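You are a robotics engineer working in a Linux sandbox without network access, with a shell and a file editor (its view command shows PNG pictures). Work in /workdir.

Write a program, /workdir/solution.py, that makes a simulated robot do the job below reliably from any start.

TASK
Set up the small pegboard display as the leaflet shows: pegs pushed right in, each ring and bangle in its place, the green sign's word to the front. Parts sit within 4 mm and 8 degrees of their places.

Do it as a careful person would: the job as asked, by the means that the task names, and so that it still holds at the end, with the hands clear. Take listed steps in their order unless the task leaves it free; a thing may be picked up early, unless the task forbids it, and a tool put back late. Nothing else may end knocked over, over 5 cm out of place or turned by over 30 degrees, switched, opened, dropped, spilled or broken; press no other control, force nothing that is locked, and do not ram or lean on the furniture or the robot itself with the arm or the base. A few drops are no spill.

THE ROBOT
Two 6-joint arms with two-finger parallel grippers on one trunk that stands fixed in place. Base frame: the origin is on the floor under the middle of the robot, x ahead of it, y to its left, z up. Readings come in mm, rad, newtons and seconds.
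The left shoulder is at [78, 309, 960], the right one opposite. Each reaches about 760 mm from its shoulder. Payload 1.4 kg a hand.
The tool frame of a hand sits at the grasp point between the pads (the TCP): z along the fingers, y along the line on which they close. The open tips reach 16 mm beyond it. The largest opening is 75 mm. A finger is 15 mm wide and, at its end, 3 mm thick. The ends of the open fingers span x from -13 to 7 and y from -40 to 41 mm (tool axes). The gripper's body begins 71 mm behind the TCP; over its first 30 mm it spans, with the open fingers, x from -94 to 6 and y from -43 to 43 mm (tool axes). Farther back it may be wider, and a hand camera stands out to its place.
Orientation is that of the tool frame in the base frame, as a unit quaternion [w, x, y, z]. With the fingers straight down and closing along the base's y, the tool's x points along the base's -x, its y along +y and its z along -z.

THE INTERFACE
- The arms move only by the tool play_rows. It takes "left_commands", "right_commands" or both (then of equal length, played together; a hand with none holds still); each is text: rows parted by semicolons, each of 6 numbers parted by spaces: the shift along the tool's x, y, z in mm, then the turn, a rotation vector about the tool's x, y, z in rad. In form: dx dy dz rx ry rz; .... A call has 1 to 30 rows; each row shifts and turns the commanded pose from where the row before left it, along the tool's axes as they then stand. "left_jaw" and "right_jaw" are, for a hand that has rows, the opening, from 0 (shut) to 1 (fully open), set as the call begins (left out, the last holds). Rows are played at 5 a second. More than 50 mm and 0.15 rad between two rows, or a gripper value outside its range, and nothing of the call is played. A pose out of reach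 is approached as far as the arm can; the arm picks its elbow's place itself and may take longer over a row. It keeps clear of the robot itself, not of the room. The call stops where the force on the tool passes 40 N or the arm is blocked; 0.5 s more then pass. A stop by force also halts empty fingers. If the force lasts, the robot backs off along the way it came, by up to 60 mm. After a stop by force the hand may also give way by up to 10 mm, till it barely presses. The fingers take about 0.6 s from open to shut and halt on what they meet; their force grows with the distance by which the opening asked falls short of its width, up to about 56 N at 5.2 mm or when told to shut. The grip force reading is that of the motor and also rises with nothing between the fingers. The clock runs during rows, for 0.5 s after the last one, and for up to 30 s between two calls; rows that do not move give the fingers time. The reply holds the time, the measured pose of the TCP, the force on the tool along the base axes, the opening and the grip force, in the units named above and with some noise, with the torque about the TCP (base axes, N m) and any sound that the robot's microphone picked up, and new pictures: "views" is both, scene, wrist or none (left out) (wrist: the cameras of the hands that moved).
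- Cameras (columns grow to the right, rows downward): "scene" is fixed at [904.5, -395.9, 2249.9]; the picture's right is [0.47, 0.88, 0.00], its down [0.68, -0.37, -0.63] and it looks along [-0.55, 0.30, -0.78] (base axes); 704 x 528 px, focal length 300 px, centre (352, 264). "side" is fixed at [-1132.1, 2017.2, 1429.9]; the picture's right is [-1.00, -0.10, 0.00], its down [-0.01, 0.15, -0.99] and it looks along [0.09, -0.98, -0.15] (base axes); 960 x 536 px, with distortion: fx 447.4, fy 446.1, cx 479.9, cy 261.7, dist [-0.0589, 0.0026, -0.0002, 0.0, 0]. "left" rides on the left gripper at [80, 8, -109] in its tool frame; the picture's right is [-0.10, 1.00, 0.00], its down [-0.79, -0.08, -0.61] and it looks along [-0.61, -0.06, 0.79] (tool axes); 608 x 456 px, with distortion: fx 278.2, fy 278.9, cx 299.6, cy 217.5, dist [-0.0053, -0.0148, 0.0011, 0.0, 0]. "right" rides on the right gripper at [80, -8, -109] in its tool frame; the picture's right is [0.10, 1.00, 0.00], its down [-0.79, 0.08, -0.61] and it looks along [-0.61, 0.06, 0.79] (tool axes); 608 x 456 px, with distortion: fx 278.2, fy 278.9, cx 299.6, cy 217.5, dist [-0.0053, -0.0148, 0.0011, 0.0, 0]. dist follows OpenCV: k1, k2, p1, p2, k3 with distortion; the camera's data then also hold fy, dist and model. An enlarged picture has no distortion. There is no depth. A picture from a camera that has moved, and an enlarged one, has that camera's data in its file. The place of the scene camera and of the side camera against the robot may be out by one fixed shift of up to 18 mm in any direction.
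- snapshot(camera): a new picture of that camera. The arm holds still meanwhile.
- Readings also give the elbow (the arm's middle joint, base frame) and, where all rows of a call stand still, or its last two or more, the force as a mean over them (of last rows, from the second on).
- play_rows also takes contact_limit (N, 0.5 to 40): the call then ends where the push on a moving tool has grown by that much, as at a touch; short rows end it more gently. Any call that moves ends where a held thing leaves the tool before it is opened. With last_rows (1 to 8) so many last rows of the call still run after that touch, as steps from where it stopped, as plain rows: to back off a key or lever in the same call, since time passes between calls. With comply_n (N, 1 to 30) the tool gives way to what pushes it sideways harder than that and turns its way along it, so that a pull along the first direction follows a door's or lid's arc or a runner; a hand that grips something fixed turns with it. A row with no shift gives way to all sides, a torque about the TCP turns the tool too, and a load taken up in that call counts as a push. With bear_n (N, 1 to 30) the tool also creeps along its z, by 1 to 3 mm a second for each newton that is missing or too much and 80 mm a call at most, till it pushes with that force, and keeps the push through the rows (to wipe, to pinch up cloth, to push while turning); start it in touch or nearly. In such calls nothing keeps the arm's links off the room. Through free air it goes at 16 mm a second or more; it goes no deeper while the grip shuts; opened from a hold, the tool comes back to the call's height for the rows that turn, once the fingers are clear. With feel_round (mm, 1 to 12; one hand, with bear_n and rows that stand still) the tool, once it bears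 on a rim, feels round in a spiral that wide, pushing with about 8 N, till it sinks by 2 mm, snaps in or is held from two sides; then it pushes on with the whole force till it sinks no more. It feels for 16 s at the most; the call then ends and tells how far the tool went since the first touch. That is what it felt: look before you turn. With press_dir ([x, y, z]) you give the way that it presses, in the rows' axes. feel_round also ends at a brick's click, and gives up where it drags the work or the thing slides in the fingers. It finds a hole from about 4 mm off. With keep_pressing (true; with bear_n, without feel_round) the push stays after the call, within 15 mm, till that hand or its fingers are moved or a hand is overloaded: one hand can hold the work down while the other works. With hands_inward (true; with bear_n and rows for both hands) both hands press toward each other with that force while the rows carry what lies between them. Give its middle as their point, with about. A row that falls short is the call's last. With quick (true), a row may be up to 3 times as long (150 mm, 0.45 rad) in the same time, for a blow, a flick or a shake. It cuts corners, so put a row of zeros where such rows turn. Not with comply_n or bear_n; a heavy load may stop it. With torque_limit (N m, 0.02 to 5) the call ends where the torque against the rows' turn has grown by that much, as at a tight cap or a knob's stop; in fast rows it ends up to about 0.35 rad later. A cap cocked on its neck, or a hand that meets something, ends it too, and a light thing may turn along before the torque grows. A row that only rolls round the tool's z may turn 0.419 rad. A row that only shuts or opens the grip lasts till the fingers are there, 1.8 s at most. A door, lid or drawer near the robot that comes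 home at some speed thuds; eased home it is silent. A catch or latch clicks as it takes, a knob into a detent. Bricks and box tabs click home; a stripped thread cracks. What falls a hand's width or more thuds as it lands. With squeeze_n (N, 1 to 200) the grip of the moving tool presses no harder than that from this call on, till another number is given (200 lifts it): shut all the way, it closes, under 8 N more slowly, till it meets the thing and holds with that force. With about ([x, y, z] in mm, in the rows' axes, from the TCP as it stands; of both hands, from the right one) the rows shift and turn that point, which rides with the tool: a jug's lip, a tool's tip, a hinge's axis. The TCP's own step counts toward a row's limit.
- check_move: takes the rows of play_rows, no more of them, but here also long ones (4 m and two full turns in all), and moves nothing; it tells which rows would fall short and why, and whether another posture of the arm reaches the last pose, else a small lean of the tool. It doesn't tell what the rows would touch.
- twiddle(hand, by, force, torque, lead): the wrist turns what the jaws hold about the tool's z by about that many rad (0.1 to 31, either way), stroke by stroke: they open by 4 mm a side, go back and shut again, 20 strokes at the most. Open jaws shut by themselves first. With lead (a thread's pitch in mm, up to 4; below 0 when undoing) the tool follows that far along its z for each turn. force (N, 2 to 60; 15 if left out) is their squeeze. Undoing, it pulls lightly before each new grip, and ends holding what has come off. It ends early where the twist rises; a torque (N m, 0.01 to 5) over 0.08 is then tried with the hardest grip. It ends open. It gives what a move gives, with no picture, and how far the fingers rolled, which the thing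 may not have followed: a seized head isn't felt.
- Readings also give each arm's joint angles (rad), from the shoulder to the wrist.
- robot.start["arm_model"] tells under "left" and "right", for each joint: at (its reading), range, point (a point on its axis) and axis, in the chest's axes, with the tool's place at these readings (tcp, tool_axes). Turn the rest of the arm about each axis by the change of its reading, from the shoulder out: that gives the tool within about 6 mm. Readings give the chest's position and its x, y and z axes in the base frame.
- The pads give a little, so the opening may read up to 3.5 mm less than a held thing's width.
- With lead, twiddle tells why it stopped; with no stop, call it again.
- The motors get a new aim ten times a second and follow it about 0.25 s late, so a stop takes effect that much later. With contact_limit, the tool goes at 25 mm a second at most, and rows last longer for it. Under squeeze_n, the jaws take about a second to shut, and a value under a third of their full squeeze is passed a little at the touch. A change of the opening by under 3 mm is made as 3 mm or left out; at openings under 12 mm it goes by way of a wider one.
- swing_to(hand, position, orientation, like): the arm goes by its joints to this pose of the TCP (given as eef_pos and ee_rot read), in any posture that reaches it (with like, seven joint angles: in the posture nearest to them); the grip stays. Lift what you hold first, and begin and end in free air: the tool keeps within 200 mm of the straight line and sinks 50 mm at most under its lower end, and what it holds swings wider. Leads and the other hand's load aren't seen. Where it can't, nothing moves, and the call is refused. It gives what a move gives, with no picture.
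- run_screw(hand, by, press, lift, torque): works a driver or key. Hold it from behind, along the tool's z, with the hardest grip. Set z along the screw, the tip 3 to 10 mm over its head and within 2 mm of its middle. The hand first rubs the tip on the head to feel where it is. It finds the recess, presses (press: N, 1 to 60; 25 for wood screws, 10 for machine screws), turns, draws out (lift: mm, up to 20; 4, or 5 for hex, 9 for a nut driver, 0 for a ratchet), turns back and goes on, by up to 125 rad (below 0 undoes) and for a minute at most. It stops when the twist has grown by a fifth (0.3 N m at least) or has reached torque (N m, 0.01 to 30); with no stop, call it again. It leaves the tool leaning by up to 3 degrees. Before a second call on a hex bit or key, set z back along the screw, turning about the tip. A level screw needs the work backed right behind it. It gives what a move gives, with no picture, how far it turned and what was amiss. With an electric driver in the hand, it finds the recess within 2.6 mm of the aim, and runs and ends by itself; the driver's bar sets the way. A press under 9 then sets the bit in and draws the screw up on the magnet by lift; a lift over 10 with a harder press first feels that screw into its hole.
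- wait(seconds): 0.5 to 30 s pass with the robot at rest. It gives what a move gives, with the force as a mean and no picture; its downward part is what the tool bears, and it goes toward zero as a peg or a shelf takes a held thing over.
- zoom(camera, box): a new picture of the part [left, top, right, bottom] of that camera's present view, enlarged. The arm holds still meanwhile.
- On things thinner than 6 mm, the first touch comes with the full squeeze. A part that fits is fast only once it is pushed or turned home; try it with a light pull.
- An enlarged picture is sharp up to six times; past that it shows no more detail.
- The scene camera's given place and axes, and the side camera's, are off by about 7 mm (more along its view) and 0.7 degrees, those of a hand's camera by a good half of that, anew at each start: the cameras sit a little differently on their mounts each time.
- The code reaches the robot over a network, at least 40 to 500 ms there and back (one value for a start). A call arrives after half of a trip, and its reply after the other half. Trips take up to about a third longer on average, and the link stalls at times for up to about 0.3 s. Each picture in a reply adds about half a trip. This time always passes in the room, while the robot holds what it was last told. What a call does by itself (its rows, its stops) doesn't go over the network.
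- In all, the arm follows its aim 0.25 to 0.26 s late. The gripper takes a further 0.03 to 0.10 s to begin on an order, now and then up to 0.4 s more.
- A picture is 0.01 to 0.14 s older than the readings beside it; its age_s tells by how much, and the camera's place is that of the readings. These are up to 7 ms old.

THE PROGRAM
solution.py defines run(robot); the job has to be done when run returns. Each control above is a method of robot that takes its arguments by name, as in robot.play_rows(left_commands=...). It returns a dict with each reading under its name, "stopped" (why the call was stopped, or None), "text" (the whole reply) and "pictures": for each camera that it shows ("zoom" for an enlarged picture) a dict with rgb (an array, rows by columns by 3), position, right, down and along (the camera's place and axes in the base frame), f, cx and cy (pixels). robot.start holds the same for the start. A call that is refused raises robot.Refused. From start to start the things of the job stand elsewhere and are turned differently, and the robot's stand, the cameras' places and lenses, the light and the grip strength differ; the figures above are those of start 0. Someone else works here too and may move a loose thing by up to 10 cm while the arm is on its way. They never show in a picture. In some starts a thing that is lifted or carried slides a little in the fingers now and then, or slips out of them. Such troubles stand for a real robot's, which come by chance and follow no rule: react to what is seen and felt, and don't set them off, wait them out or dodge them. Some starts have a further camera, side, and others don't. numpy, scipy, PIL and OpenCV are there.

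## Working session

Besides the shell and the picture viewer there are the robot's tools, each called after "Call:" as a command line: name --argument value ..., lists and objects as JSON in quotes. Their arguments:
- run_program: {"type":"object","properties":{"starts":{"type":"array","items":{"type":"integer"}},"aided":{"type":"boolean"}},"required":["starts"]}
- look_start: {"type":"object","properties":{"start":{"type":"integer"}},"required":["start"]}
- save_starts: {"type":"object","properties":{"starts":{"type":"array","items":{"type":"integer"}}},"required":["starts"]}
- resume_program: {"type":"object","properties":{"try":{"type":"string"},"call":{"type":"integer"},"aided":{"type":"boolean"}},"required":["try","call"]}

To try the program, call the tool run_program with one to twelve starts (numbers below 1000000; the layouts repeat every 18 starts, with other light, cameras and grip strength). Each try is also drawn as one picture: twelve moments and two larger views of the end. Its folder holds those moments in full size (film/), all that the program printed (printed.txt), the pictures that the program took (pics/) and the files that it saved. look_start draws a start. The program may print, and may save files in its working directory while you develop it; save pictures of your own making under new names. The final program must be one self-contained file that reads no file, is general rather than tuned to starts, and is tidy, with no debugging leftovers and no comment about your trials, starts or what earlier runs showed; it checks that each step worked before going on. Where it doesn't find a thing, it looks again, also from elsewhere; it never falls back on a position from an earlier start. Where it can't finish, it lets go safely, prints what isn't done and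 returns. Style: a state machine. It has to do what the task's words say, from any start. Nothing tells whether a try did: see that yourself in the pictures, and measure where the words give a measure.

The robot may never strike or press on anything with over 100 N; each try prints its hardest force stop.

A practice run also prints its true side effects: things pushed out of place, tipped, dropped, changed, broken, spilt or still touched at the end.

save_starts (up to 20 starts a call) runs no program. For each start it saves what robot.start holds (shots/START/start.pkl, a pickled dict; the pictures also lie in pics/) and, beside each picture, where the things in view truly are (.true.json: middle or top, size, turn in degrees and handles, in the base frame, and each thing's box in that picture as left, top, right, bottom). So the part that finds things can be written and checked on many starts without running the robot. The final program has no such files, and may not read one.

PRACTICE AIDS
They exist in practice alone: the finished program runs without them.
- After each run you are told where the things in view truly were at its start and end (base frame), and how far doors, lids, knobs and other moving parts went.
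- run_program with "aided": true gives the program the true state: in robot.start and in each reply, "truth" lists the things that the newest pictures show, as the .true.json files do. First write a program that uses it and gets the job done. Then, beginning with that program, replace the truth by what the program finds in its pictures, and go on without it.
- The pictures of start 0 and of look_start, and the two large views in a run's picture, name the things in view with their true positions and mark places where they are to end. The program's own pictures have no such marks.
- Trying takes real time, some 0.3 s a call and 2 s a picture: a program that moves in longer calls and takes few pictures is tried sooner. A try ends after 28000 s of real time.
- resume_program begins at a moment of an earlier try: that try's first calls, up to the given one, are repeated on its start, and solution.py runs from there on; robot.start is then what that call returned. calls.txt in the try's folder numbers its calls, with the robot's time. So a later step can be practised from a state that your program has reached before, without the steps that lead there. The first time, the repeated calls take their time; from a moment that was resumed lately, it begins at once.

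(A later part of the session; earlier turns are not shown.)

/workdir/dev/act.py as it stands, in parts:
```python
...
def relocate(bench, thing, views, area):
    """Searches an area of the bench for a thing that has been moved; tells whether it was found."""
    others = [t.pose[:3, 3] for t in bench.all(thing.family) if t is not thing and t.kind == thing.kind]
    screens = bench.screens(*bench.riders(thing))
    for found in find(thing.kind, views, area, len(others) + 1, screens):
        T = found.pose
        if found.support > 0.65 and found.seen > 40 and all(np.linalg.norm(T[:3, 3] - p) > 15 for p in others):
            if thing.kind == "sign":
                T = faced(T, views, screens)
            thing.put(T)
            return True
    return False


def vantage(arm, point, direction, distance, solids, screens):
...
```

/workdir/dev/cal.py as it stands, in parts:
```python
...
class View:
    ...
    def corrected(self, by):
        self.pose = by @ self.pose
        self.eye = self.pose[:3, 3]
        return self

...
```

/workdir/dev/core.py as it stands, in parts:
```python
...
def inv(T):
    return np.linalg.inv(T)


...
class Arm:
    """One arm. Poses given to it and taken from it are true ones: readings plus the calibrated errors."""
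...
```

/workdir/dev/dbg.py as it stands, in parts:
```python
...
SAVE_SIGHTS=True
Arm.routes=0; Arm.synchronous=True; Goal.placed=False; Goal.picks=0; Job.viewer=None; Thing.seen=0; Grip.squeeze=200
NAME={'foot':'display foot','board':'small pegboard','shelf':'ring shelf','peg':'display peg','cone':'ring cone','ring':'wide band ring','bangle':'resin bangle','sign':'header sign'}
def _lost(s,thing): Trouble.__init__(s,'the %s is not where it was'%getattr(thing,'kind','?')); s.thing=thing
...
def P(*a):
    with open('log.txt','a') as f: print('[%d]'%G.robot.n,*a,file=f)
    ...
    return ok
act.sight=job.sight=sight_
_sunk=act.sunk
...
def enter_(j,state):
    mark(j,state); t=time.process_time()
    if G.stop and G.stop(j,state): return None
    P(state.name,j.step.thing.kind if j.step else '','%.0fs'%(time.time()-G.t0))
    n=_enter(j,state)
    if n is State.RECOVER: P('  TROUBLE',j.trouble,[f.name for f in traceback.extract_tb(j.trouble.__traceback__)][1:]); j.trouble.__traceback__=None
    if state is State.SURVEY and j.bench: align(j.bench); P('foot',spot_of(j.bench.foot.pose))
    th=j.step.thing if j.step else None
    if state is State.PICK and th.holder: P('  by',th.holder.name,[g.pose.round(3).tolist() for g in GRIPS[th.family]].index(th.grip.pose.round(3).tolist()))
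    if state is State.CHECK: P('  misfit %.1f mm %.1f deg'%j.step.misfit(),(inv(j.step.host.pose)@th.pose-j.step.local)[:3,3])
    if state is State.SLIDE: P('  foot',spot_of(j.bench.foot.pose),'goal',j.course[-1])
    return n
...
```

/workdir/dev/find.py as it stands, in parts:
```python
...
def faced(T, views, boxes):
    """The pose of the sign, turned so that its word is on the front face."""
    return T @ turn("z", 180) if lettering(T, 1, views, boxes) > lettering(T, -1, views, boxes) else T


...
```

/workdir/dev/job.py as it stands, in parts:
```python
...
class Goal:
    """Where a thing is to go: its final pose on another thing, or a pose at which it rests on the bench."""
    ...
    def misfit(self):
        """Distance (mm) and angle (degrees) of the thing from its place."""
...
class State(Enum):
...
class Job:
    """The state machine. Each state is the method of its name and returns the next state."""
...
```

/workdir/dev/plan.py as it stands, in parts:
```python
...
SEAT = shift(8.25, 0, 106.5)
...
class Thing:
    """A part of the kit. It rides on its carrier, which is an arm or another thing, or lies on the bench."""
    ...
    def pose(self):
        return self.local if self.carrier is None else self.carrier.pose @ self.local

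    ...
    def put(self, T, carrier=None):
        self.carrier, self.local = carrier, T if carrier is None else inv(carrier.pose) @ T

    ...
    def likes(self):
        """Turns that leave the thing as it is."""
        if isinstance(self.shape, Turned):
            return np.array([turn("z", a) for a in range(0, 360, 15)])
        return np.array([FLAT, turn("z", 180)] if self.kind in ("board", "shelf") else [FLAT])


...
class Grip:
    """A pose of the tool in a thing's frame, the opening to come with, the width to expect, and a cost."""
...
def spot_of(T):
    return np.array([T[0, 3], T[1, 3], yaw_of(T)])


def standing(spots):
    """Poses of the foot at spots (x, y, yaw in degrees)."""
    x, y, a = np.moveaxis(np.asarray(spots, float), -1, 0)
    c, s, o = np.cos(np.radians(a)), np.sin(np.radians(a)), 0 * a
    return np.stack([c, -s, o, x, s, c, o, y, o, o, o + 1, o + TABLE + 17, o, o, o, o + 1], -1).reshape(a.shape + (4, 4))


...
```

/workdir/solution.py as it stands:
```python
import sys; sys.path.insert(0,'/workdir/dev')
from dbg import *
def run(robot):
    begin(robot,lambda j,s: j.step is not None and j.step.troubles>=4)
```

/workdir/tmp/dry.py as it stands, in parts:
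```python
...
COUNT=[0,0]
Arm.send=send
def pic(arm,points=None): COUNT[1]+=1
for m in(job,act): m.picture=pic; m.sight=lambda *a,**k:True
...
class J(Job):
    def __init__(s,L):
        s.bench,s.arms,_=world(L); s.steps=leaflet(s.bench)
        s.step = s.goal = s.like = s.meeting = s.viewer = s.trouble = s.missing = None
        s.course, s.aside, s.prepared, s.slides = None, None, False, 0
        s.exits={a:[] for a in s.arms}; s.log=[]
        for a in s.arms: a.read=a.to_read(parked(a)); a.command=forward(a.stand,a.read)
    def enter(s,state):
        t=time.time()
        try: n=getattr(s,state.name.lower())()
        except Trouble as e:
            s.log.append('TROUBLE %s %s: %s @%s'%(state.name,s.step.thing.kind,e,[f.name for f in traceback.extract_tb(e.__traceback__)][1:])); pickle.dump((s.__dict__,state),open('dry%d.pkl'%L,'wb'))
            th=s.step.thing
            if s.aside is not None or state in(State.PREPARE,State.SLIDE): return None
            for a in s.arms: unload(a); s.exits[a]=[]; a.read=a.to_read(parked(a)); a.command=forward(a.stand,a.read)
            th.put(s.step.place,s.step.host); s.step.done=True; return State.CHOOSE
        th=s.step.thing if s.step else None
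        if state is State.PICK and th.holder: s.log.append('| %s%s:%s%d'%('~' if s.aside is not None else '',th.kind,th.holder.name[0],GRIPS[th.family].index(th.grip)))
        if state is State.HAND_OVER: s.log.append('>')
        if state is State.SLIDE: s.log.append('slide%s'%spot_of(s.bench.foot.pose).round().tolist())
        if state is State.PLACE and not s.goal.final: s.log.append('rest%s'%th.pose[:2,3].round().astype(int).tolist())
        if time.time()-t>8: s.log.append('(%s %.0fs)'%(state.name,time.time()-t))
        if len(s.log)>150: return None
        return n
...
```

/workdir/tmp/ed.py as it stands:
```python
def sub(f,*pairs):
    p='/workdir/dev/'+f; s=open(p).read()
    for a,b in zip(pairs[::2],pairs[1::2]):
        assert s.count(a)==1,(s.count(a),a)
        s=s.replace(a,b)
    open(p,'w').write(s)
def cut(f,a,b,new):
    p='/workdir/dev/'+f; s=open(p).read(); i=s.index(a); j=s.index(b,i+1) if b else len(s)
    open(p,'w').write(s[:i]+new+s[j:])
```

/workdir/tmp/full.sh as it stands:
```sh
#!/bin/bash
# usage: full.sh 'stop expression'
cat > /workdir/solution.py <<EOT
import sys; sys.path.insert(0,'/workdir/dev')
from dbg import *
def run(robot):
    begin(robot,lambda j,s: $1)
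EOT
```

```bash
cd /workdir; cat > tmp/e1.py <<'EOF'
from ed import *
sub('act.py','''            if thing.kind == "sign":
                T = faced(T, views, screens)
            thing.put(T)
            return True''','''            if thing.kind == "sign":
                T = faced(T, views, screens)
            if thing.carrier is bench.foot:
                T = max(T @ thing.likes(), key=lambda S: S[:3, 0] @ thing.pose[:3, 0])
                bench.foot.put(standing(spot_of(T @ inv(SEAT))))
            thing.put(T, bench.foot if thing.carrier is bench.foot else None)
            return True''')
sub('dbg.py','Arm.routes=0; Arm.synchronous=True; Goal.placed=False; Goal.picks=0; Job.viewer=None; Thing.seen=0; Grip.squeeze=200\n','',
'act.sight=job.sight=sight_','act.sight=job.sight=sight_',
"""    if state is State.PICK and th.holder: P(""","""    if state is State.INSPECT: P('  inspect',' '.join('%s %.1f/%.0f'%(s.thing.kind,*s.misfit()) for s in j.steps if s.placed))
    if state is State.PICK and th.holder: P(""")
EOF
cd tmp; python e1.py
python - <<'EOF'
s=open('/workdir/tmp/dry.py').read()
s=s.replace("def pic(arm,points=None): COUNT[1]+=1","class Pic:\n    def corrected(s,by): return s\ndef pic(arm,points=None): COUNT[1]+=1; return Pic()")
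s=s.replace("s.course, s.aside, s.prepared, s.slides = None, None, False, 0","s.course, s.aside, s.prepared, s.slides,s.inspected,s.troubles = None, None, False, 0,False,Counter()")
s=s.replace("(state.name,s.step.thing.kind,e,","(state.name,s.step and s.step.thing.kind,e,")
s=s.replace("            th=s.step.thing\n","            if s.step is None: return None\n            th=s.step.thing\n")
open('/workdir/tmp/dry.py','w').write(s)
EOF
export OMP_NUM_THREADS=1 OPENBLAS_NUM_THREADS=1
(python dry.py 11 0 > dryA.txt 2>&1 &) ; python dry.py 1 2 > dryB.txt 2>&1; sleep 20; cat dryA.txt dryB.txt
```

```text
L11 (PREPARE 13s) slide[469.0, -6.0, 12.0] | board:l2 | peg:r2 > | peg:r2 > | peg:r2 > | peg:r2 > | peg:r2 > | peg:r2 > | shelf:l2 rest[258, 240] | shelf:r10 > | ring:r3 | cone:r1 | ring:r3 | cone:r6 rest[244, 184] | cone:l1 | orange:r0 | teal:r0 | pink:l3 | purple:l4 | sign:l3 [496, 199] 84s
L1 (PREPARE 12s) slide[507.0, 75.0, 16.0] | board:l2 | peg:l2 > | peg:r2 > | peg:r3 > | peg:l2 > | peg:l2 > | peg:r3 > | shelf:r11 > | ring:r3 | cone:r6 rest[272, 240] | cone:l2 | ring:r4 | cone:r2 | orange:r6 | teal:r6 | pink:l3 | purple:l4 | sign:l3 [477, 193] 83s
L2 | board:l3 | peg:r2 > | peg:r2 > | peg:r2 > | peg:r2 > | peg:r2 > | peg:r2 > | shelf:r6 > | ring:r3 | cone:l2 | ring:r3 | cone:r6 rest[286, 128] | cone:l1 | orange:l3 | teal:r0 | pink:l3 | purple:r5 | sign:l4 [473, 190] 55s
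```

```bash
cd /workdir; sleep 30; cat tmp/dryA.txt; bash tmp/full.sh 'j.troubles[j.step]>=5'; cat solution.py; df -h /workdir | tail -1; du -sh runs
```

```text
L11 (PREPARE 13s) slide[469.0, -6.0, 12.0] | board:l2 | peg:r2 > | peg:r2 > | peg:r2 > | peg:r2 > | peg:r2 > | peg:r2 > | shelf:l2 rest[258, 240] | shelf:r10 > | ring:r3 | cone:r1 | ring:r3 | cone:r6 rest[244, 184] | cone:l1 | orange:r0 | teal:r0 | pink:l3 | purple:l4 | sign:l3 [496, 199] 84s
L0 (PREPARE 11s) | ~shelf:l2 rest[412, 156] | ~cone:l7 (PICK 8s) rest[496, 170] slide[548.0, -13.0, 28.0] | board:l3 | peg:r3 > | peg:r4 > | peg:r3 > | peg:l3 > | peg:r3 > | peg:r2 > | shelf:r10 > | ring:r5 | cone:l1 | ring:r4 | cone:r7 rest[426, 184] | cone:l0 | orange:r5 | teal:r0 | pink:r0 | purple:r0 | sign:l4 [514, 205] 94s
import sys; sys.path.insert(0,'/workdir/dev')
from dbg import *
def run(robot):
    begin(robot,lambda j,s: j.troubles[j.step]>=5)
/dev/vda        252G  4.9G   77G   6% /
3.2G	runs
```

Call:
run_program --starts '[55,56,57,58,59,60,61,63]' --aided true

```text
start 55: the program ran to its end; ended at 2734 s after 1508 calls; force stops 0; side effects: none; picture: runs/061_start55/film.png
truly, at the start (base frame, mm): display foot middle [466.0, 83.0, 757.0], turned -92.0 degrees; small pegboard middle [473.0, 362.0, 865.0], turned -4.0 degrees; display peg middle [278.0, 168.0, 759.0], turned -79.0 degrees; display peg middle [285.0, 130.0, 759.0], turned -79.0 degrees; display peg middle [292.0, 95.0, 759.0], turned -79.0 degrees; display peg middle [299.0, 60.0, 759.0], turned -79.0 degrees; display peg middle [307.0, 24.0, 759.0], turned -79.0 degrees; display peg middle [314.0, -11.0, 759.0], turned -79.0 degrees; ring shelf middle [289.0, 294.0, 748.0], turned -79.0 degrees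; ring cone middle [571.0, -87.0, 764.0], turned -59.0 degrees; wide band ring middle [435.0, -106.0, 744.0], turned -69.0 degrees; ring cone middle [520.0, -166.0, 764.0], turned -49.0 degrees; wide band ring middle [492.0, -260.0, 744.0], turned -86.0 degrees; resin bangle middle [354.0, -230.0, 748.0], turned -84.0 degrees; resin bangle middle [261.0, -125.0, 748.0], turned -88.0 degrees; resin bangle middle [245.0, -248.0, 748.0], turned -88.0 degrees
truly, at the end (base frame, mm): display foot middle [644.0, 138.0, 757.0], turned -96.0 degrees; small pegboard middle [651.0, 137.0, 864.0], turned -96.0 degrees; display peg middle [610.0, 51.0, 855.0], turned 80.0 degrees; display peg middle [620.0, 139.0, 809.0], turned 69.0 degrees; display peg middle [619.0, 141.0, 945.0], turned 82.0 degrees; display peg middle [630.0, 229.0, 809.0], turned 83.0 degrees; display peg middle [629.0, 229.0, 945.0], turned 85.0 degrees; display peg middle [609.0, 51.0, 945.0], turned 79.0 degrees; ring shelf middle [620.0, 184.0, 817.0], turned 84.0 degrees; ring cone middle [522.0, -172.0, 764.0], turned -72.0 degrees; wide band ring middle [523.0, -172.0, 774.0], turned -103.0 degrees; resin bangle middle [354.0, -230.0, 748.0], turned -84.0 degrees; resin bangle middle [261.0, -125.0, 748.0], turned -88.0 degrees; resin bangle middle [245.0, -248.0, 748.0], turned -88.0 degrees; resin bangle middle [361.0, -128.0, 748.0], turned -78.0 degrees; header sign middle [468.0, 281.0, 762.0], turned 11.0 degrees
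place: the shelf does not come down to its place
place: the shelf does not come down to its place
pick: the ring is not where it was
not done: the cone is not in its place
not done: the orange is not in its place
not done: the teal is not in its place
not done: the pink is not in its place
not done: the purple is not in its place
not done: the sign is not in its place

start 56: the program ran to its end; ended at 2329 s after 1356 calls; force stops 0; side effects: none; picture: runs/061_start56/film.png
truly, at the start (base frame, mm): display foot middle [519.0, -43.0, 757.0], turned -78.0 degrees; small pegboard middle [476.0, 272.0, 865.0], turned -2.0 degrees; display peg middle [269.0, 58.0, 759.0], turned -101.0 degrees; display peg middle [262.0, 21.0, 759.0], turned -101.0 degrees; display peg middle [255.0, -15.0, 759.0], turned -101.0 degrees; display peg middle [248.0, -50.0, 759.0], turned -101.0 degrees; display peg middle [241.0, -85.0, 759.0], turned -101.0 degrees; display peg middle [234.0, -121.0, 759.0], turned -101.0 degrees; ring shelf middle [277.0, 146.0, 748.0], turned -19.0 degrees; ring cone middle [363.0, -117.0, 764.0], turned -91.0 degrees; wide band ring middle [471.0, -266.0, 744.0], turned -105.0 degrees; ring cone middle [576.0, -241.0, 764.0], turned -102.0 degrees; wide band ring middle [458.0, -340.0, 744.0], turned -72.0 degrees; resin bangle middle [379.0, -351.0, 748.0], turned -90.0 degrees; resin bangle middle [254.0, -224.0, 748.0], turned 81.0 degrees; resin bangle middle [241.0, -340.0, 748.0], turned -100.0 degrees
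truly, at the end (base frame, mm): display foot middle [511.0, -35.0, 757.0], turned -78.0 degrees; small pegboard middle [517.0, -33.0, 864.0], turned -78.0 degrees; display peg middle [468.0, 48.0, 809.0], turned 105.0 degrees; display peg middle [487.0, -40.0, 809.0], turned 105.0 degrees; display peg middle [466.0, 48.0, 945.0], turned 102.0 degrees; display peg middle [506.0, -127.0, 855.0], turned 101.0 degrees; display peg middle [486.0, -40.0, 945.0], turned 102.0 degrees; display peg middle [505.0, -127.0, 945.0], turned 99.0 degrees; ring shelf middle [472.0, 2.0, 817.0], turned 102.0 degrees; ring cone middle [462.0, 36.0, 846.0], turned -63.0 degrees; wide band ring middle [461.0, 36.0, 856.0], turned -47.0 degrees; ring cone middle [477.0, -34.0, 846.0], turned 77.0 degrees; wide band ring middle [476.0, -34.0, 855.0], turned 104.0 degrees; resin bangle middle [501.0, -126.0, 830.0], turned -77.0 degrees; resin bangle middle [461.0, 49.0, 920.0], turned 103.0 degrees; resin bangle middle [482.0, -39.0, 920.0], turned -75.0 degrees
pick: the peg is not where it was
pick: the peg is not where it was
pick: the teal is not where it was
the purple is off by 4.8 mm and 4 degrees
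place: the left arm was held up on its way

start 57: the program ran to its end; ended at 2442 s after 1361 calls; force stops 0; side effects: none; picture: runs/061_start57/film.png
truly, at the start (base frame, mm): display foot middle [584.0, 124.0, 757.0], turned -89.0 degrees; small pegboard middle [555.0, 430.0, 865.0], turned -2.0 degrees; display peg middle [433.0, 198.0, 759.0], turned -104.0 degrees; display peg middle [424.0, 160.0, 759.0], turned -104.0 degrees; display peg middle [416.0, 125.0, 759.0], turned -104.0 degrees; display peg middle [407.0, 90.0, 759.0], turned -104.0 degrees; display peg middle [398.0, 55.0, 759.0], turned -104.0 degrees; display peg middle [390.0, 21.0, 759.0], turned -104.0 degrees; ring shelf middle [393.0, 280.0, 748.0], turned -2.0 degrees; ring cone middle [690.0, 24.0, 764.0], turned -39.0 degrees; wide band ring middle [607.0, -119.0, 744.0], turned -94.0 degrees; ring cone middle [650.0, -69.0, 764.0], turned 97.0 degrees; wide band ring middle [562.0, -120.0, 744.0], turned -121.0 degrees; resin bangle middle [480.0, -200.0, 748.0], turned -92.0 degrees; resin bangle middle [370.0, -80.0, 748.0], turned -91.0 degrees; resin bangle middle [363.0, -186.0, 748.0], turned -91.0 degrees
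truly, at the end (base frame, mm): display foot middle [604.0, 148.0, 757.0], turned -57.0 degrees; small pegboard middle [609.0, 152.0, 864.0], turned -57.0 degrees; display peg middle [583.0, 134.0, 945.0], turned 140.0 degrees; display peg middle [632.0, 59.0, 855.0], turned -59.0 degrees; display peg middle [534.0, 210.0, 945.0], turned 123.0 degrees; display peg middle [583.0, 135.0, 809.0], turned -62.0 degrees; display peg middle [534.0, 211.0, 809.0], turned 140.0 degrees; display peg middle [631.0, 58.0, 945.0], turned -56.0 degrees; ring shelf middle [554.0, 170.0, 817.0], turned -57.0 degrees; ring cone middle [572.0, 139.0, 846.0], turned 173.0 degrees; ring cone middle [532.0, 199.0, 846.0], turned -68.0 degrees; wide band ring middle [532.0, 199.0, 856.0], turned 60.0 degrees; resin bangle middle [629.0, 57.0, 830.0], turned -70.0 degrees; resin bangle middle [529.0, 209.0, 920.0], turned -59.0 degrees; resin bangle middle [580.0, 130.0, 920.0], turned -68.0 degrees; resin bangle middle [628.0, 55.0, 920.0], turned -50.0 degrees
place: the sign does not straddle the board

start 58: the program ran to its end; ended at 2400 s after 1503 calls; force stops 0; side effects: none; picture: runs/061_start58/film.png
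truly, at the start (base frame, mm): display foot middle [600.0, -35.0, 757.0], turned -83.0 degrees; small pegboard middle [452.0, 271.0, 865.0], turned -11.0 degrees; display peg middle [377.0, 47.0, 759.0], turned -88.0 degrees; display peg middle [378.0, 8.0, 759.0], turned -88.0 degrees; display peg middle [380.0, -28.0, 759.0], turned -88.0 degrees; display peg middle [381.0, -64.0, 759.0], turned -88.0 degrees; display peg middle [382.0, -100.0, 759.0], turned -88.0 degrees; display peg middle [383.0, -135.0, 759.0], turned -88.0 degrees; ring shelf middle [418.0, 152.0, 748.0], turned 6.0 degrees; ring cone middle [481.0, -88.0, 764.0], turned -9.0 degrees; wide band ring middle [645.0, -292.0, 744.0], turned 11.0 degrees; ring cone middle [695.0, -366.0, 764.0], turned -174.0 degrees; wide band ring middle [593.0, -298.0, 744.0], turned -61.0 degrees; resin bangle middle [472.0, -347.0, 748.0], turned -92.0 degrees; resin bangle middle [354.0, -234.0, 748.0], turned 103.0 degrees; resin bangle middle [360.0, -340.0, 748.0], turned -90.0 degrees
truly, at the end (base frame, mm): display foot middle [548.0, -35.0, 757.0], turned -66.0 degrees; small pegboard middle [554.0, -32.0, 864.0], turned -66.0 degrees; display peg middle [488.0, 38.0, 945.0], turned -66.0 degrees; display peg middle [561.0, -126.0, 855.0], turned 97.0 degrees; display peg middle [524.0, -45.0, 945.0], turned -67.0 degrees; display peg middle [525.0, -45.0, 809.0], turned 109.0 degrees; display peg middle [489.0, 38.0, 809.0], turned 113.0 degrees; display peg middle [560.0, -127.0, 945.0], turned -66.0 degrees; ring shelf middle [502.0, -6.0, 817.0], turned -66.0 degrees; ring cone middle [487.0, 25.0, 846.0], turned -117.0 degrees; ring cone middle [516.0, -39.0, 846.0], turned 122.0 degrees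; resin bangle middle [556.0, -126.0, 830.0], turned 110.0 degrees; resin bangle middle [483.0, 38.0, 920.0], turned 112.0 degrees; resin bangle middle [520.0, -45.0, 920.0], turned -67.0 degrees; resin bangle middle [556.0, -128.0, 920.0], turned -65.0 degrees; header sign middle [553.0, -33.0, 990.0], turned -66.0 degrees
slide: the foot is not where it was
the pink is off by 2.7 mm and 8 degrees
the pink is off by 0.9 mm and 8 degrees
the pink is off by 2.5 mm and 8 degrees
place: the sign does not straddle the board

start 59: the program ran to its end; ended at 865 s after 429 calls; force stops 0; side effects: none; picture: runs/061_start59/film.png
truly, at the start (base frame, mm): display foot middle [564.0, 16.0, 757.0], turned -95.0 degrees; small pegboard middle [491.0, 305.0, 865.0], turned -10.0 degrees; display peg middle [381.0, 112.0, 759.0], turned -101.0 degrees; display peg middle [374.0, 74.0, 759.0], turned -101.0 degrees; display peg middle [368.0, 39.0, 759.0], turned -101.0 degrees; display peg middle [361.0, 3.0, 759.0], turned -101.0 degrees; display peg middle [355.0, -32.0, 759.0], turned -101.0 degrees; display peg middle [348.0, -68.0, 759.0], turned -101.0 degrees; ring shelf middle [397.0, 194.0, 748.0], turned 1.0 degrees; ring cone middle [624.0, -293.0, 764.0], turned -127.0 degrees; wide band ring middle [609.0, -221.0, 744.0], turned -103.0 degrees; ring cone middle [679.0, -139.0, 764.0], turned 17.0 degrees; wide band ring middle [528.0, -191.0, 744.0], turned -154.0 degrees; resin bangle middle [479.0, -297.0, 748.0], turned -85.0 degrees; resin bangle middle [335.0, -177.0, 748.0], turned -89.0 degrees; resin bangle middle [378.0, -296.0, 748.0], turned -94.0 degrees
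truly, at the end (base frame, mm): display foot middle [519.0, 19.0, 757.0], turned -72.0 degrees; small pegboard middle [527.0, 21.0, 863.0], turned -72.0 degrees; display peg middle [379.0, 108.0, 759.0], turned -100.0 degrees; display peg middle [525.0, -74.0, 855.0], turned 105.0 degrees; display peg middle [469.0, 97.0, 945.0], turned 117.0 degrees; display peg middle [497.0, 11.0, 810.0], turned 99.0 degrees; display peg middle [469.0, 97.0, 810.0], turned 106.0 degrees; display peg middle [347.0, -70.0, 759.0], turned -100.0 degrees; ring shelf middle [397.0, 194.0, 748.0], turned 1.0 degrees; ring cone middle [624.0, -293.0, 764.0], turned -127.0 degrees; wide band ring middle [609.0, -221.0, 744.0], turned -103.0 degrees; ring cone middle [679.0, -139.0, 764.0], turned 17.0 degrees; resin bangle middle [479.0, -297.0, 748.0], turned -85.0 degrees; resin bangle middle [335.0, -177.0, 748.0], turned -89.0 degrees; resin bangle middle [378.0, -296.0, 748.0], turned -94.0 degrees; resin bangle middle [434.0, -190.0, 748.0], turned 91.0 degrees
pick: no hand can take the peg
pick: no hand can take the peg
pick: no hand can take the peg
pick: no hand can take the peg
pick: no hand can take the peg

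start 60: the program ran to its end; ended at 3017 s after 1772 calls; force stops 0; side effects: none; picture: runs/061_start60/film.png
truly, at the start (base frame, mm): display foot middle [491.0, 54.0, 757.0], turned -81.0 degrees; small pegboard middle [424.0, 368.0, 865.0], turned 3.0 degrees; display peg middle [219.0, 183.0, 759.0], turned -83.0 degrees; display peg middle [224.0, 145.0, 759.0], turned -83.0 degrees; display peg middle [228.0, 109.0, 759.0], turned -83.0 degrees; display peg middle [232.0, 74.0, 759.0], turned -83.0 degrees; display peg middle [236.0, 38.0, 759.0], turned -83.0 degrees; display peg middle [240.0, 2.0, 759.0], turned -83.0 degrees; ring shelf middle [233.0, 263.0, 748.0], turned 5.0 degrees; ring cone middle [466.0, -158.0, 764.0], turned -76.0 degrees; wide band ring middle [359.0, -157.0, 744.0], turned -113.0 degrees; ring cone middle [543.0, -197.0, 764.0], turned -69.0 degrees; wide band ring middle [427.0, -241.0, 744.0], turned 135.0 degrees; resin bangle middle [333.0, -235.0, 748.0], turned -84.0 degrees; resin bangle middle [209.0, -103.0, 748.0], turned -79.0 degrees; resin bangle middle [197.0, -209.0, 748.0], turned -94.0 degrees
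truly, at the end (base frame, mm): display foot middle [491.0, 76.0, 757.0], turned -76.0 degrees; small pegboard middle [498.0, 77.0, 864.0], turned -76.0 degrees; display peg middle [446.0, 157.0, 945.0], turned 117.0 degrees; display peg middle [490.0, -18.0, 855.0], turned 114.0 degrees; display peg middle [468.0, 70.0, 945.0], turned 104.0 degrees; display peg middle [489.0, -18.0, 945.0], turned 106.0 degrees; ring shelf middle [452.0, 111.0, 817.0], turned 104.0 degrees; ring cone middle [443.0, 144.0, 846.0], turned 179.0 degrees; wide band ring middle [443.0, 144.0, 856.0], turned 126.0 degrees; ring cone middle [461.0, 76.0, 846.0], turned -73.0 degrees; wide band ring middle [461.0, 76.0, 856.0], turned 141.0 degrees; resin bangle middle [255.0, -233.0, 748.0], turned -23.0 degrees; resin bangle middle [442.0, 155.0, 920.0], turned 117.0 degrees; resin bangle middle [464.0, 71.0, 920.0], turned -67.0 degrees; resin bangle middle [485.0, -18.0, 920.0], turned -70.0 degrees; header sign middle [431.0, 283.0, 762.0], turned 2.0 degrees
the peg is off by 2.2 mm and 2 degrees
pick: the ring is not where it was
not done: the purple is not in its place
not done: the sign is not in its place

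start 61: the program ran to its end; ended at 1740 s after 1124 calls; force stops 0; side effects: none; picture: runs/061_start61/film.png
truly, at the start (base frame, mm): display foot middle [430.0, -25.0, 757.0], turned -90.0 degrees; small pegboard middle [458.0, 286.0, 865.0], turned 5.0 degrees; display peg middle [246.0, 87.0, 759.0], turned -93.0 degrees; display peg middle [244.0, 48.0, 759.0], turned -93.0 degrees; display peg middle [242.0, 12.0, 759.0], turned -93.0 degrees; display peg middle [240.0, -24.0, 759.0], turned -93.0 degrees; display peg middle [238.0, -60.0, 759.0], turned -93.0 degrees; display peg middle [236.0, -96.0, 759.0], turned -93.0 degrees; ring shelf middle [282.0, 156.0, 748.0], turned 180.0 degrees; ring cone middle [555.0, -271.0, 764.0], turned -88.0 degrees; wide band ring middle [396.0, -254.0, 744.0], turned -59.0 degrees; ring cone middle [527.0, 10.0, 764.0], turned 108.0 degrees; wide band ring middle [428.0, -355.0, 744.0], turned -54.0 degrees; resin bangle middle [310.0, -327.0, 748.0], turned -89.0 degrees; resin bangle middle [193.0, -197.0, 748.0], turned -100.0 degrees; resin bangle middle [183.0, -313.0, 748.0], turned -89.0 degrees
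truly, at the end (base frame, mm): display foot middle [472.0, -30.0, 757.0], turned -81.0 degrees; small pegboard middle [480.0, -30.0, 864.0], turned -81.0 degrees; display peg middle [463.0, -123.0, 945.0], turned 98.0 degrees; display peg middle [434.0, 55.0, 810.0], turned 101.0 degrees; display peg middle [435.0, 54.0, 945.0], turned 100.0 degrees; display peg middle [463.0, -123.0, 855.0], turned 101.0 degrees; display peg middle [449.0, -35.0, 810.0], turned 103.0 degrees; display peg middle [449.0, -35.0, 945.0], turned 100.0 degrees; ring shelf middle [325.0, 202.0, 748.0], turned 136.0 degrees; ring cone middle [555.0, -271.0, 764.0], turned -88.0 degrees; ring cone middle [500.0, -243.0, 764.0], turned 96.0 degrees; wide band ring middle [428.0, -355.0, 744.0], turned -54.0 degrees; resin bangle middle [310.0, -327.0, 748.0], turned -89.0 degrees; resin bangle middle [193.0, -197.0, 748.0], turned -100.0 degrees; resin bangle middle [183.0, -313.0, 748.0], turned -89.0 degrees; resin bangle middle [308.0, -210.0, 748.0], turned 12.0 degrees
pick: the left arm was held up
not done: the shelf is not in its place
not done: the ring is not in its place
not done: the cone is not in its place
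not done: the ring is not in its place
not done: the cone is not in its place
not done: the orange is not in its place
not done: the teal is not in its place
not done: the pink is not in its place
not done: the purple is not in its place
not done: the sign is not in its place

start 63: the program ran to its end; ended at 2982 s after 1641 calls; force stops 0; side effects: none; picture: runs/061_start63/film.png
truly, at the start (base frame, mm): display foot middle [536.0, -16.0, 757.0], turned -95.0 degrees; small pegboard middle [534.0, 299.0, 865.0], turned 5.0 degrees; display peg middle [328.0, 57.0, 759.0], turned -102.0 degrees; display peg middle [320.0, 20.0, 759.0], turned -102.0 degrees; display peg middle [312.0, -15.0, 759.0], turned -102.0 degrees; display peg middle [304.0, -50.0, 759.0], turned -102.0 degrees; display peg middle [297.0, -86.0, 759.0], turned -102.0 degrees; display peg middle [289.0, -121.0, 759.0], turned -102.0 degrees; ring shelf middle [344.0, 154.0, 748.0], turned -24.0 degrees; ring cone middle [404.0, -136.0, 764.0], turned 142.0 degrees; wide band ring middle [622.0, -236.0, 744.0], turned -66.0 degrees; ring cone middle [649.0, -124.0, 764.0], turned 108.0 degrees; wide band ring middle [494.0, -295.0, 744.0], turned -83.0 degrees; resin bangle middle [404.0, -330.0, 748.0], turned -89.0 degrees; resin bangle middle [296.0, -216.0, 748.0], turned 108.0 degrees; resin bangle middle [298.0, -339.0, 748.0], turned -94.0 degrees
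truly, at the end (base frame, mm): display foot middle [496.0, -61.0, 757.0], turned -68.0 degrees; small pegboard middle [502.0, -58.0, 864.0], turned -68.0 degrees; display peg middle [506.0, -152.0, 855.0], turned 105.0 degrees; display peg middle [473.0, -70.0, 809.0], turned 114.0 degrees; display peg middle [439.0, 14.0, 945.0], turned 112.0 degrees; display peg middle [472.0, -70.0, 945.0], turned 111.0 degrees; display peg middle [440.0, 14.0, 809.0], turned -74.0 degrees; display peg middle [505.0, -153.0, 945.0], turned 110.0 degrees; ring shelf middle [451.0, -30.0, 817.0], turned 111.0 degrees; ring cone middle [438.0, 3.0, 846.0], turned 162.0 degrees; ring cone middle [463.0, -65.0, 846.0], turned -159.0 degrees; resin bangle middle [501.0, -154.0, 830.0], turned 26.0 degrees; resin bangle middle [435.0, 11.0, 920.0], turned 113.0 degrees; resin bangle middle [468.0, -72.0, 920.0], turned -16.0 degrees; resin bangle middle [501.0, -154.0, 920.0], turned -69.0 degrees; header sign middle [500.0, -57.0, 990.0], turned -68.0 degrees
place: the ring does not come down to its place
place: the ring does not come down to its place
place: the ring does not come down to its place
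place: the ring does not come down to its place
the purple is off by 3.2 mm and 2 degrees
the pink is off by 3.4 mm and 4 degrees
```

```bash
cd /workdir; for s in 55 60 61; do echo == $s; tail -32 runs/061_start$s/log.txt | cut -c1-140; done
```

```text
== 55
[1436] PICK cone 2749s
[1440]   sight cone   sup 0.88/0.88 n 190 d [ 0.2 -0.1 -0.4] [-0.6  0.5  0.3] err [1.4 1.5 0.5]
[1443]   sight cone   sup 0.76/0.76 n 201 d [-0.2  0.1 -0.4] [-0.   0.2 -0.5] err [1.2 1.6 0.1]
[1447]   settle 0.69 in 3
[1448]   grip right 27.1
[1450]   by right 6
[1450] CARRY cone 2774s
[1452]   sight cone held  sup 0.86/0.86 n 134 d [-0.8  0.5  0.8] [ 0.5  2.9 -0.4] err [2.  1.4 0. ]
[1452] PLACE cone 2783s
[1455]   sight cone held  sup 0.96/0.96 n 135 d [-0.6  0.   1. ] [ 0.4  1.  -0.2] err [ 3.8  0.6 -0.6]
[1458]   sight cone held  sup 0.85/0.85 n 130 d [ 0.  -0.1  0.1] [ 0.6  0.7 -0.3] err [ 3.8  0.7 -0.4]
[1462]   settle 0.49 in 3
[1465]   settle 0.62 in 3
[1471]   sight cone   sup 0.96/0.96 n 198 d [ 1.2  1.9 -0. ] [ 0.3  1.7 -0.5] err [1.3 1.4 0.7]
[1471] CHOOSE cone 2808s
[1471] PICK cone 2808s
[1475]   sight cone   sup 0.96/0.96 n 190 d [ 0.2 -0.1 -1. ] [-0.2  0.   0.4] err [ 1.5  1.3 -0.4]
[1478]   sight cone   sup 0.97/0.97 n 199 d [-0.1  0.1  0.4] [ 0.   0.3 -0.1] err [1.3 1.4 0. ]
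[1480]   settle 0.68 in 1
[1481]   grip right 27.0
[1483]   by right 6
[1483] CARRY cone 2831s
[1485]   sight cone held  sup 0.88/0.88 n 136 d [-0.3  0.7  0.4] [-0.7  1.1  0.3] err [2.2 1.  0.4]
[1485] PLACE cone 2839s
[1488]   sight cone held  sup 0.96/0.96 n 137 d [-0.1 -0.2  0.3] [-0.3  0.6  0.2] err [2.4 0.2 0.6]
[1491]   sight cone held  sup 0.82/0.82 n 137 d [-0.2  0.1  0.4] [-0.1  0.7  0. ] err [ 3.2  0.7 -0.1]
[1500]   settle 0.40 in 8
[1501]   settle 0.38 in 1
[1507]   sight cone   sup 0.86/0.86 n 196 d [-0.1 -0.5  0.2] [ 0.3  0.4 -0.4] err [1.3 0.2 0.8]
[1507] CHOOSE cone 2867s
[1507] PICK cone 2867s
[1507] FINISH cone 2867s
== 60
[1702] PICK purple 2887s
[1706]   sight purple   sup 0.88/0.93 n 225 d [ 0.3  0.  -0.8] [-0.  -0.2 -0.2] err [0.3 0.2 0.7]
[1709]   sight purple   sup 0.87/0.97 n 209 d [ 0.3  0.  -0.1] [0.  0.3 0.2] err [0.6 0.3 0.5]
[1711]   settle 0.63 in 1
[1712]   grip right 6.7
[1714]   by right 5
[1714] CARRY purple 2899s
[1716]   sight purple held  sup 0.72/0.80 n 161 d [-3.8  2.  -2.7] [ 1.8  1.8 -1.4] err [0.3 0.4 0.9]
[1716] PLACE purple 2906s
[1719]   sight purple held  sup 0.76/0.81 n 154 d [-0.  -0.1  0.1] [-0.6 -0.9  0. ] err [0.7 0.4 1.1]
[1722]   sight purple held  sup 0.79/0.86 n 153 d [-0.1 -0.1  0.2] [-0.1 -0.3  0. ] err [0.5 0.4 0.6]
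[1724]   settle 0.51 in 1
[1727]   settle 0.67 in 3
[1733]   sight purple   sup 0.78/0.80 n 221 d [-0.9 -0.1 -0.3] [ 0.1 -0.4 -0.1] err [0.2 1.1 1.3]
[1733] CHOOSE purple 2928s
[1733] PICK purple 2928s
[1737]   sight purple   sup 0.87/0.92 n 231 d [ 0.1 -0.1 -0.7] [ 0.2 -0.2 -0. ] err [0.3 1.  0.6]
[1740]   sight purple   sup 0.85/0.95 n 210 d [ 0.5  0.3 -0.1] [0.1 0.4 0.3] err [0.8 1.3 0.5]
[1744]   settle 0.52 in 3
[1745]   grip right 6.7
[1747]   by right 5
[1747] CARRY purple 2941s
[1749]   sight purple held  sup 0.74/0.83 n 162 d [-2.7  1.9 -3.9] [ 4.1  2.2 -1.1] err [-0.1  0.7  1.1]
[1749] PLACE purple 2948s
[1752]   sight purple held  sup 0.75/0.85 n 157 d [ 0.1 -0.   0. ] [-0.8 -0.4 -0. ] err [ 0.  -0.2  0.8]
[1755]   sight purple held  sup 0.78/0.86 n 161 d [-0.3 -0.2  0.4] [ 0.  -0.5 -0. ] err [0.2 0.3 0.7]
[1762]   settle 0.56 in 6
[1765]   settle 0.70 in 3
[1771]   sight purple   sup 0.82/0.82 n 219 d [-1.  -0.1 -0.2] [-0. -0. -0.] err [-0.6  0.9  1.1]
[1771] CHOOSE purple 2976s
[1771] PICK purple 2976s
[1771] FINISH purple 2976s
== 61
[1057] PICK shelf 1782s
[1061]   sight shelf   sup 0.97/0.97 n 157 d [-0.   0.2 -0.2] [ 0.   0.1 -0. ] err [0.3 0.6 0.6]
[1064]   sight shelf   sup 0.98/0.98 n 177 d [ 0.1 -1.  -0.4] [-0.2  0.1 -0.1] err [ 0.4 -0.4  0.2]
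[1066]   settle 0.54 in 1
[1067]   grip left 49.3
[1069]   by left 2
[1069] CARRY shelf 1797s
[1071]   sight shelf held  sup 0.99/0.99 n 171 d [0.  0.6 0. ] [ 0.  -0.1 -0. ] err [ 1.3 -0.4 -0.4]
[1071] PLACE shelf 1801s
[1074]   sight shelf held  sup 0.98/0.98 n 171 d [-0.  0.  0.] [ 0. -0. -0.] err [ 1.4 -0.7  0.1]
[1077]   sight shelf held  sup 0.99/0.98 n 170 d [-0. -0.  0.] [ 0.1 -0.   0. ] err [ 1.  -0.6  0.2]
[1084]   settle 0.56 in 6
[1086]   settle 0.52 in 2
[1092]   sight shelf   sup 0.97/0.98 n 157 d [-0.6  0.2  0.1] [-0.1  0.  -0. ] err [ 0.6 -0.3  0.6]
[1092] CHOOSE shelf 1826s
[1092] PICK shelf 1826s
[1096]   sight shelf   sup 0.99/0.99 n 155 d [-0.   0.3 -0.1] [ 0.1  0.1 -0. ] err [ 0.6 -0.   0.5]
[1099]   sight shelf   sup 0.99/0.99 n 183 d [ 0.8 -0.  -0.2] [-0.2 -0.   0.2] err [ 1.4 -0.   0.2]
[1101]   settle 1.05 in 1
[1102]   grip left 49.3
[1104]   by left 2
[1104] CARRY shelf 1840s
[1106]   sight shelf held  sup 0.97/0.97 n 172 d [-0.1  0.6  0.1] [ 0.  -0.   0.2] err [ 0.8 -0.4  0.1]
[1106] PLACE shelf 1844s
[1109]   sight shelf held  sup 0.97/0.96 n 171 d [-0.  0. -0.] [ 0. -0. -0.] err [ 0.9 -0.4 -0.5]
[1112]   sight shelf held  sup 0.98/0.98 n 170 d [-0.  -0.   0.1] [ 0.1 -0.  -0. ] err [ 1.3 -0.9 -0.4]
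[1114]   settle 0.61 in 1
[1117]   settle 0.44 in 3
[1123]   sight shelf   sup 0.99/0.99 n 156 d [-0.5  0.3 -0. ] [ 0.  -0.2 -0.1] err [0.9 0.6 0.6]
[1123] CHOOSE shelf 1863s
[1123] PICK shelf 1863s
[1123] FINISH shelf 1863s
```

```bash
cd /workdir; for s in 55 59 60 61; do echo == $s; grep -n "foot\|TROUBLE\|PREPARE" runs/061_start$s/log.txt | cut -c1-170 | head -24; done
```

```text
== 55
3:[76] foot [456.77  75.71  -2.93]
4:[76] PREPARE  318s
6:[80]   sight foot   sup 0.99/1.00 n 222 d [-0.2 -2.2 -0.6] [-0.2 -0.2 -0.3] err [-0.2 -2.  -0.3]
7:[83]   sight foot   sup 0.99/1.00 n 219 d [ 0.1 -1.6  0.3] [ 0.  -0.1  0.1] err [-0.  -3.6 -0. ]
10:[95]   sight foot   sup 0.99/0.99 n 217 d [-0.4  0.2  0. ] [ 0.1 -0.1 -0.3] err [ 0.9 -2.2  0. ]
11:[95]   foot [507.72  75.49  15.66] goal [508.    75.71  16.  ]
12:[95] PREPARE board 386s
22:[114]   sight foot   sup 0.97/1.00 n 207 d [-1.1  4.6  0.4] [ 0.3 -0.4  0.3] err [-0.3  2.3  0.4]
24:[117]   sight foot   sup 0.80/0.90 n 223 d [-0.3 -0.8 -0.1] [-0.   0.3  0.1] err [-0.6  1.5  0.3]
27:[122]   sight foot   sup 0.83/1.00 n 216 d [ 0.4 -0.5 -0.2] [-0.   0.1  0. ] err [-0.2  1.   0.1]
31:[144]   sight foot   sup 0.95/0.96 n 148 d [-7.   2.5 -0.1] [ 0.2 -0.2  1.1] err [0.7 0.5 0. ]
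297:[620]   TROUBLE the shelf does not come down to its place ['place', 'lower']
319:[662]   TROUBLE the shelf does not come down to its place ['place', 'lower']
341:[702]   TROUBLE the ring is not where it was ['pick', 'approach']
== 59
3:[76] foot [560.23   9.59  -5.95]
4:[76] PREPARE  337s
6:[80]   sight foot   sup 0.99/1.00 n 227 d [-0.1  3.6 -0.1] [ 0.1 -0.2  0.2] err [-0.2  3.7 -0.3]
7:[83]   sight foot   sup 0.95/0.98 n 186 d [0.  0.6 0.1] [-0.1  0.3  0. ] err [-0.1  4.3 -0.2]
10:[94]   sight foot   sup 0.97/1.00 n 224 d [-1.   2.5 -0.2] [ 0.2 -0.   0.1] err [-1.4  3.5 -0.2]
11:[94]   foot [521.83  10.91  16.51] goal [524.     9.59  16.  ]
12:[94] PREPARE board 385s
24:[119]   sight foot   sup 0.90/0.98 n 199 d [ 1.5 -0.4 -0.5] [-0.3 -0.2 -0.2] err [ 0.1  3.2 -0.7]
26:[122]   sight foot   sup 0.77/0.98 n 214 d [ 0.3  1.7 -1.2] [-0.1  0.4  0.1] err [ 0.3  4.9 -1.8]
29:[129]   sight foot   sup 0.93/0.94 n 171 d [ 0.  -2.9  1.1] [ 0.4 -0.4  0.3] err [ 0.4  2.  -0.7]
33:[151]   sight foot   sup 0.93/0.94 n 148 d [-8.5  5.  -0.1] [0.2 0.1 1. ] err [ 0.9  1.8 -0.8]
201:[429]   TROUBLE no hand can take the peg ['pick']
205:[429]   TROUBLE no hand can take the peg ['pick']
209:[429]   TROUBLE no hand can take the peg ['pick']
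213:[429]   TROUBLE no hand can take the peg ['pick']
217:[429]   TROUBLE no hand can take the peg ['pick']
== 60
3:[76] foot [484.38  46.23   8.09]
4:[76] PREPARE  323s
6:[80]   sight foot   sup 1.00/1.00 n 218 d [ 0.3 -2.3 -0.5] [-0.1 -0.1 -0.1] err [ 0.1 -1.8 -0.8]
7:[83]   sight foot   sup 1.00/1.00 n 215 d [ 0.2 -0.6 -0. ] [-0. -0. -0.] err [ 0.3 -2.4 -0.8]
10:[100]   sight foot   sup 0.99/0.99 n 218 d [-1.4 -1.6 -0.6] [-0.1 -0.1 -0.3] err [ 0.5 -3.4 -0.6]
11:[100]   foot [491.34  57.21  11.27] goal [492.    61.23  12.  ]
12:[100] PREPARE board 398s
22:[118]   sight foot   sup 0.99/0.99 n 157 d [-0.3  5.8 -0.1] [ 0.2 -0.3  0.4] err [ 0.1  2.3 -0.7]
24:[121]   sight foot   sup 0.84/1.00 n 224 d [ 0.3 -1.1  0.1] [ 0.1 -0.2  0. ] err [ 0.4  1.2 -0.6]
28:[143]   sight foot   sup 0.94/0.96 n 165 d [-9.9  6.2 -0. ] [0.2 0.1 1.4] err [ 0.4  1.2 -0.6]
451:[910]   TROUBLE the ring is not where it was ['pick', 'approach']
== 61
3:[76] foot [428.44 -31.05  -0.92]
4:[76] PREPARE  303s
22:[113] PREPARE cone 410s
24:[118]   sight foot   sup 0.99/0.99 n 205 d [-0.8 -3.1 -0.6] [ 0.  -0.2 -0.2] err [-0.8 -3.2 -1. ]
25:[121]   sight foot   sup 1.00/1.00 n 206 d [ 0.  -1.3 -0.4] [ 0.  -0.1  0. ] err [-0.8 -4.4 -1.4]
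28:[132]   sight foot   sup 1.00/1.00 n 197 d [ 0.8 -0.4 -1.3] [ 0.1 -0.  -0.3] err [ 0.6 -2.9 -1.3]
29:[132]   foot [475.82 -45.75   7.74] goal [476.   -46.05   8.  ]
30:[132] PREPARE board 450s
40:[151]   sight foot   sup 0.99/1.00 n 155 d [1.  5.4 0.3] [ 0.2 -0.4  0.4] err [ 1.5  2.5 -1. ]
42:[154]   sight foot   sup 0.86/1.00 n 213 d [-0.2 -0.7 -0. ] [ 0.  -0.3  0. ] err [ 1.3  1.8 -1.1]
46:[174]   sight foot   sup 0.92/0.93 n 156 d [-6.9  6.  -0.7] [0.2 0.2 1.2] err [ 2.3  2.7 -1.7]
468:[1007]   TROUBLE the left arm was held up ['pick', 'withdraw', 'move']
```

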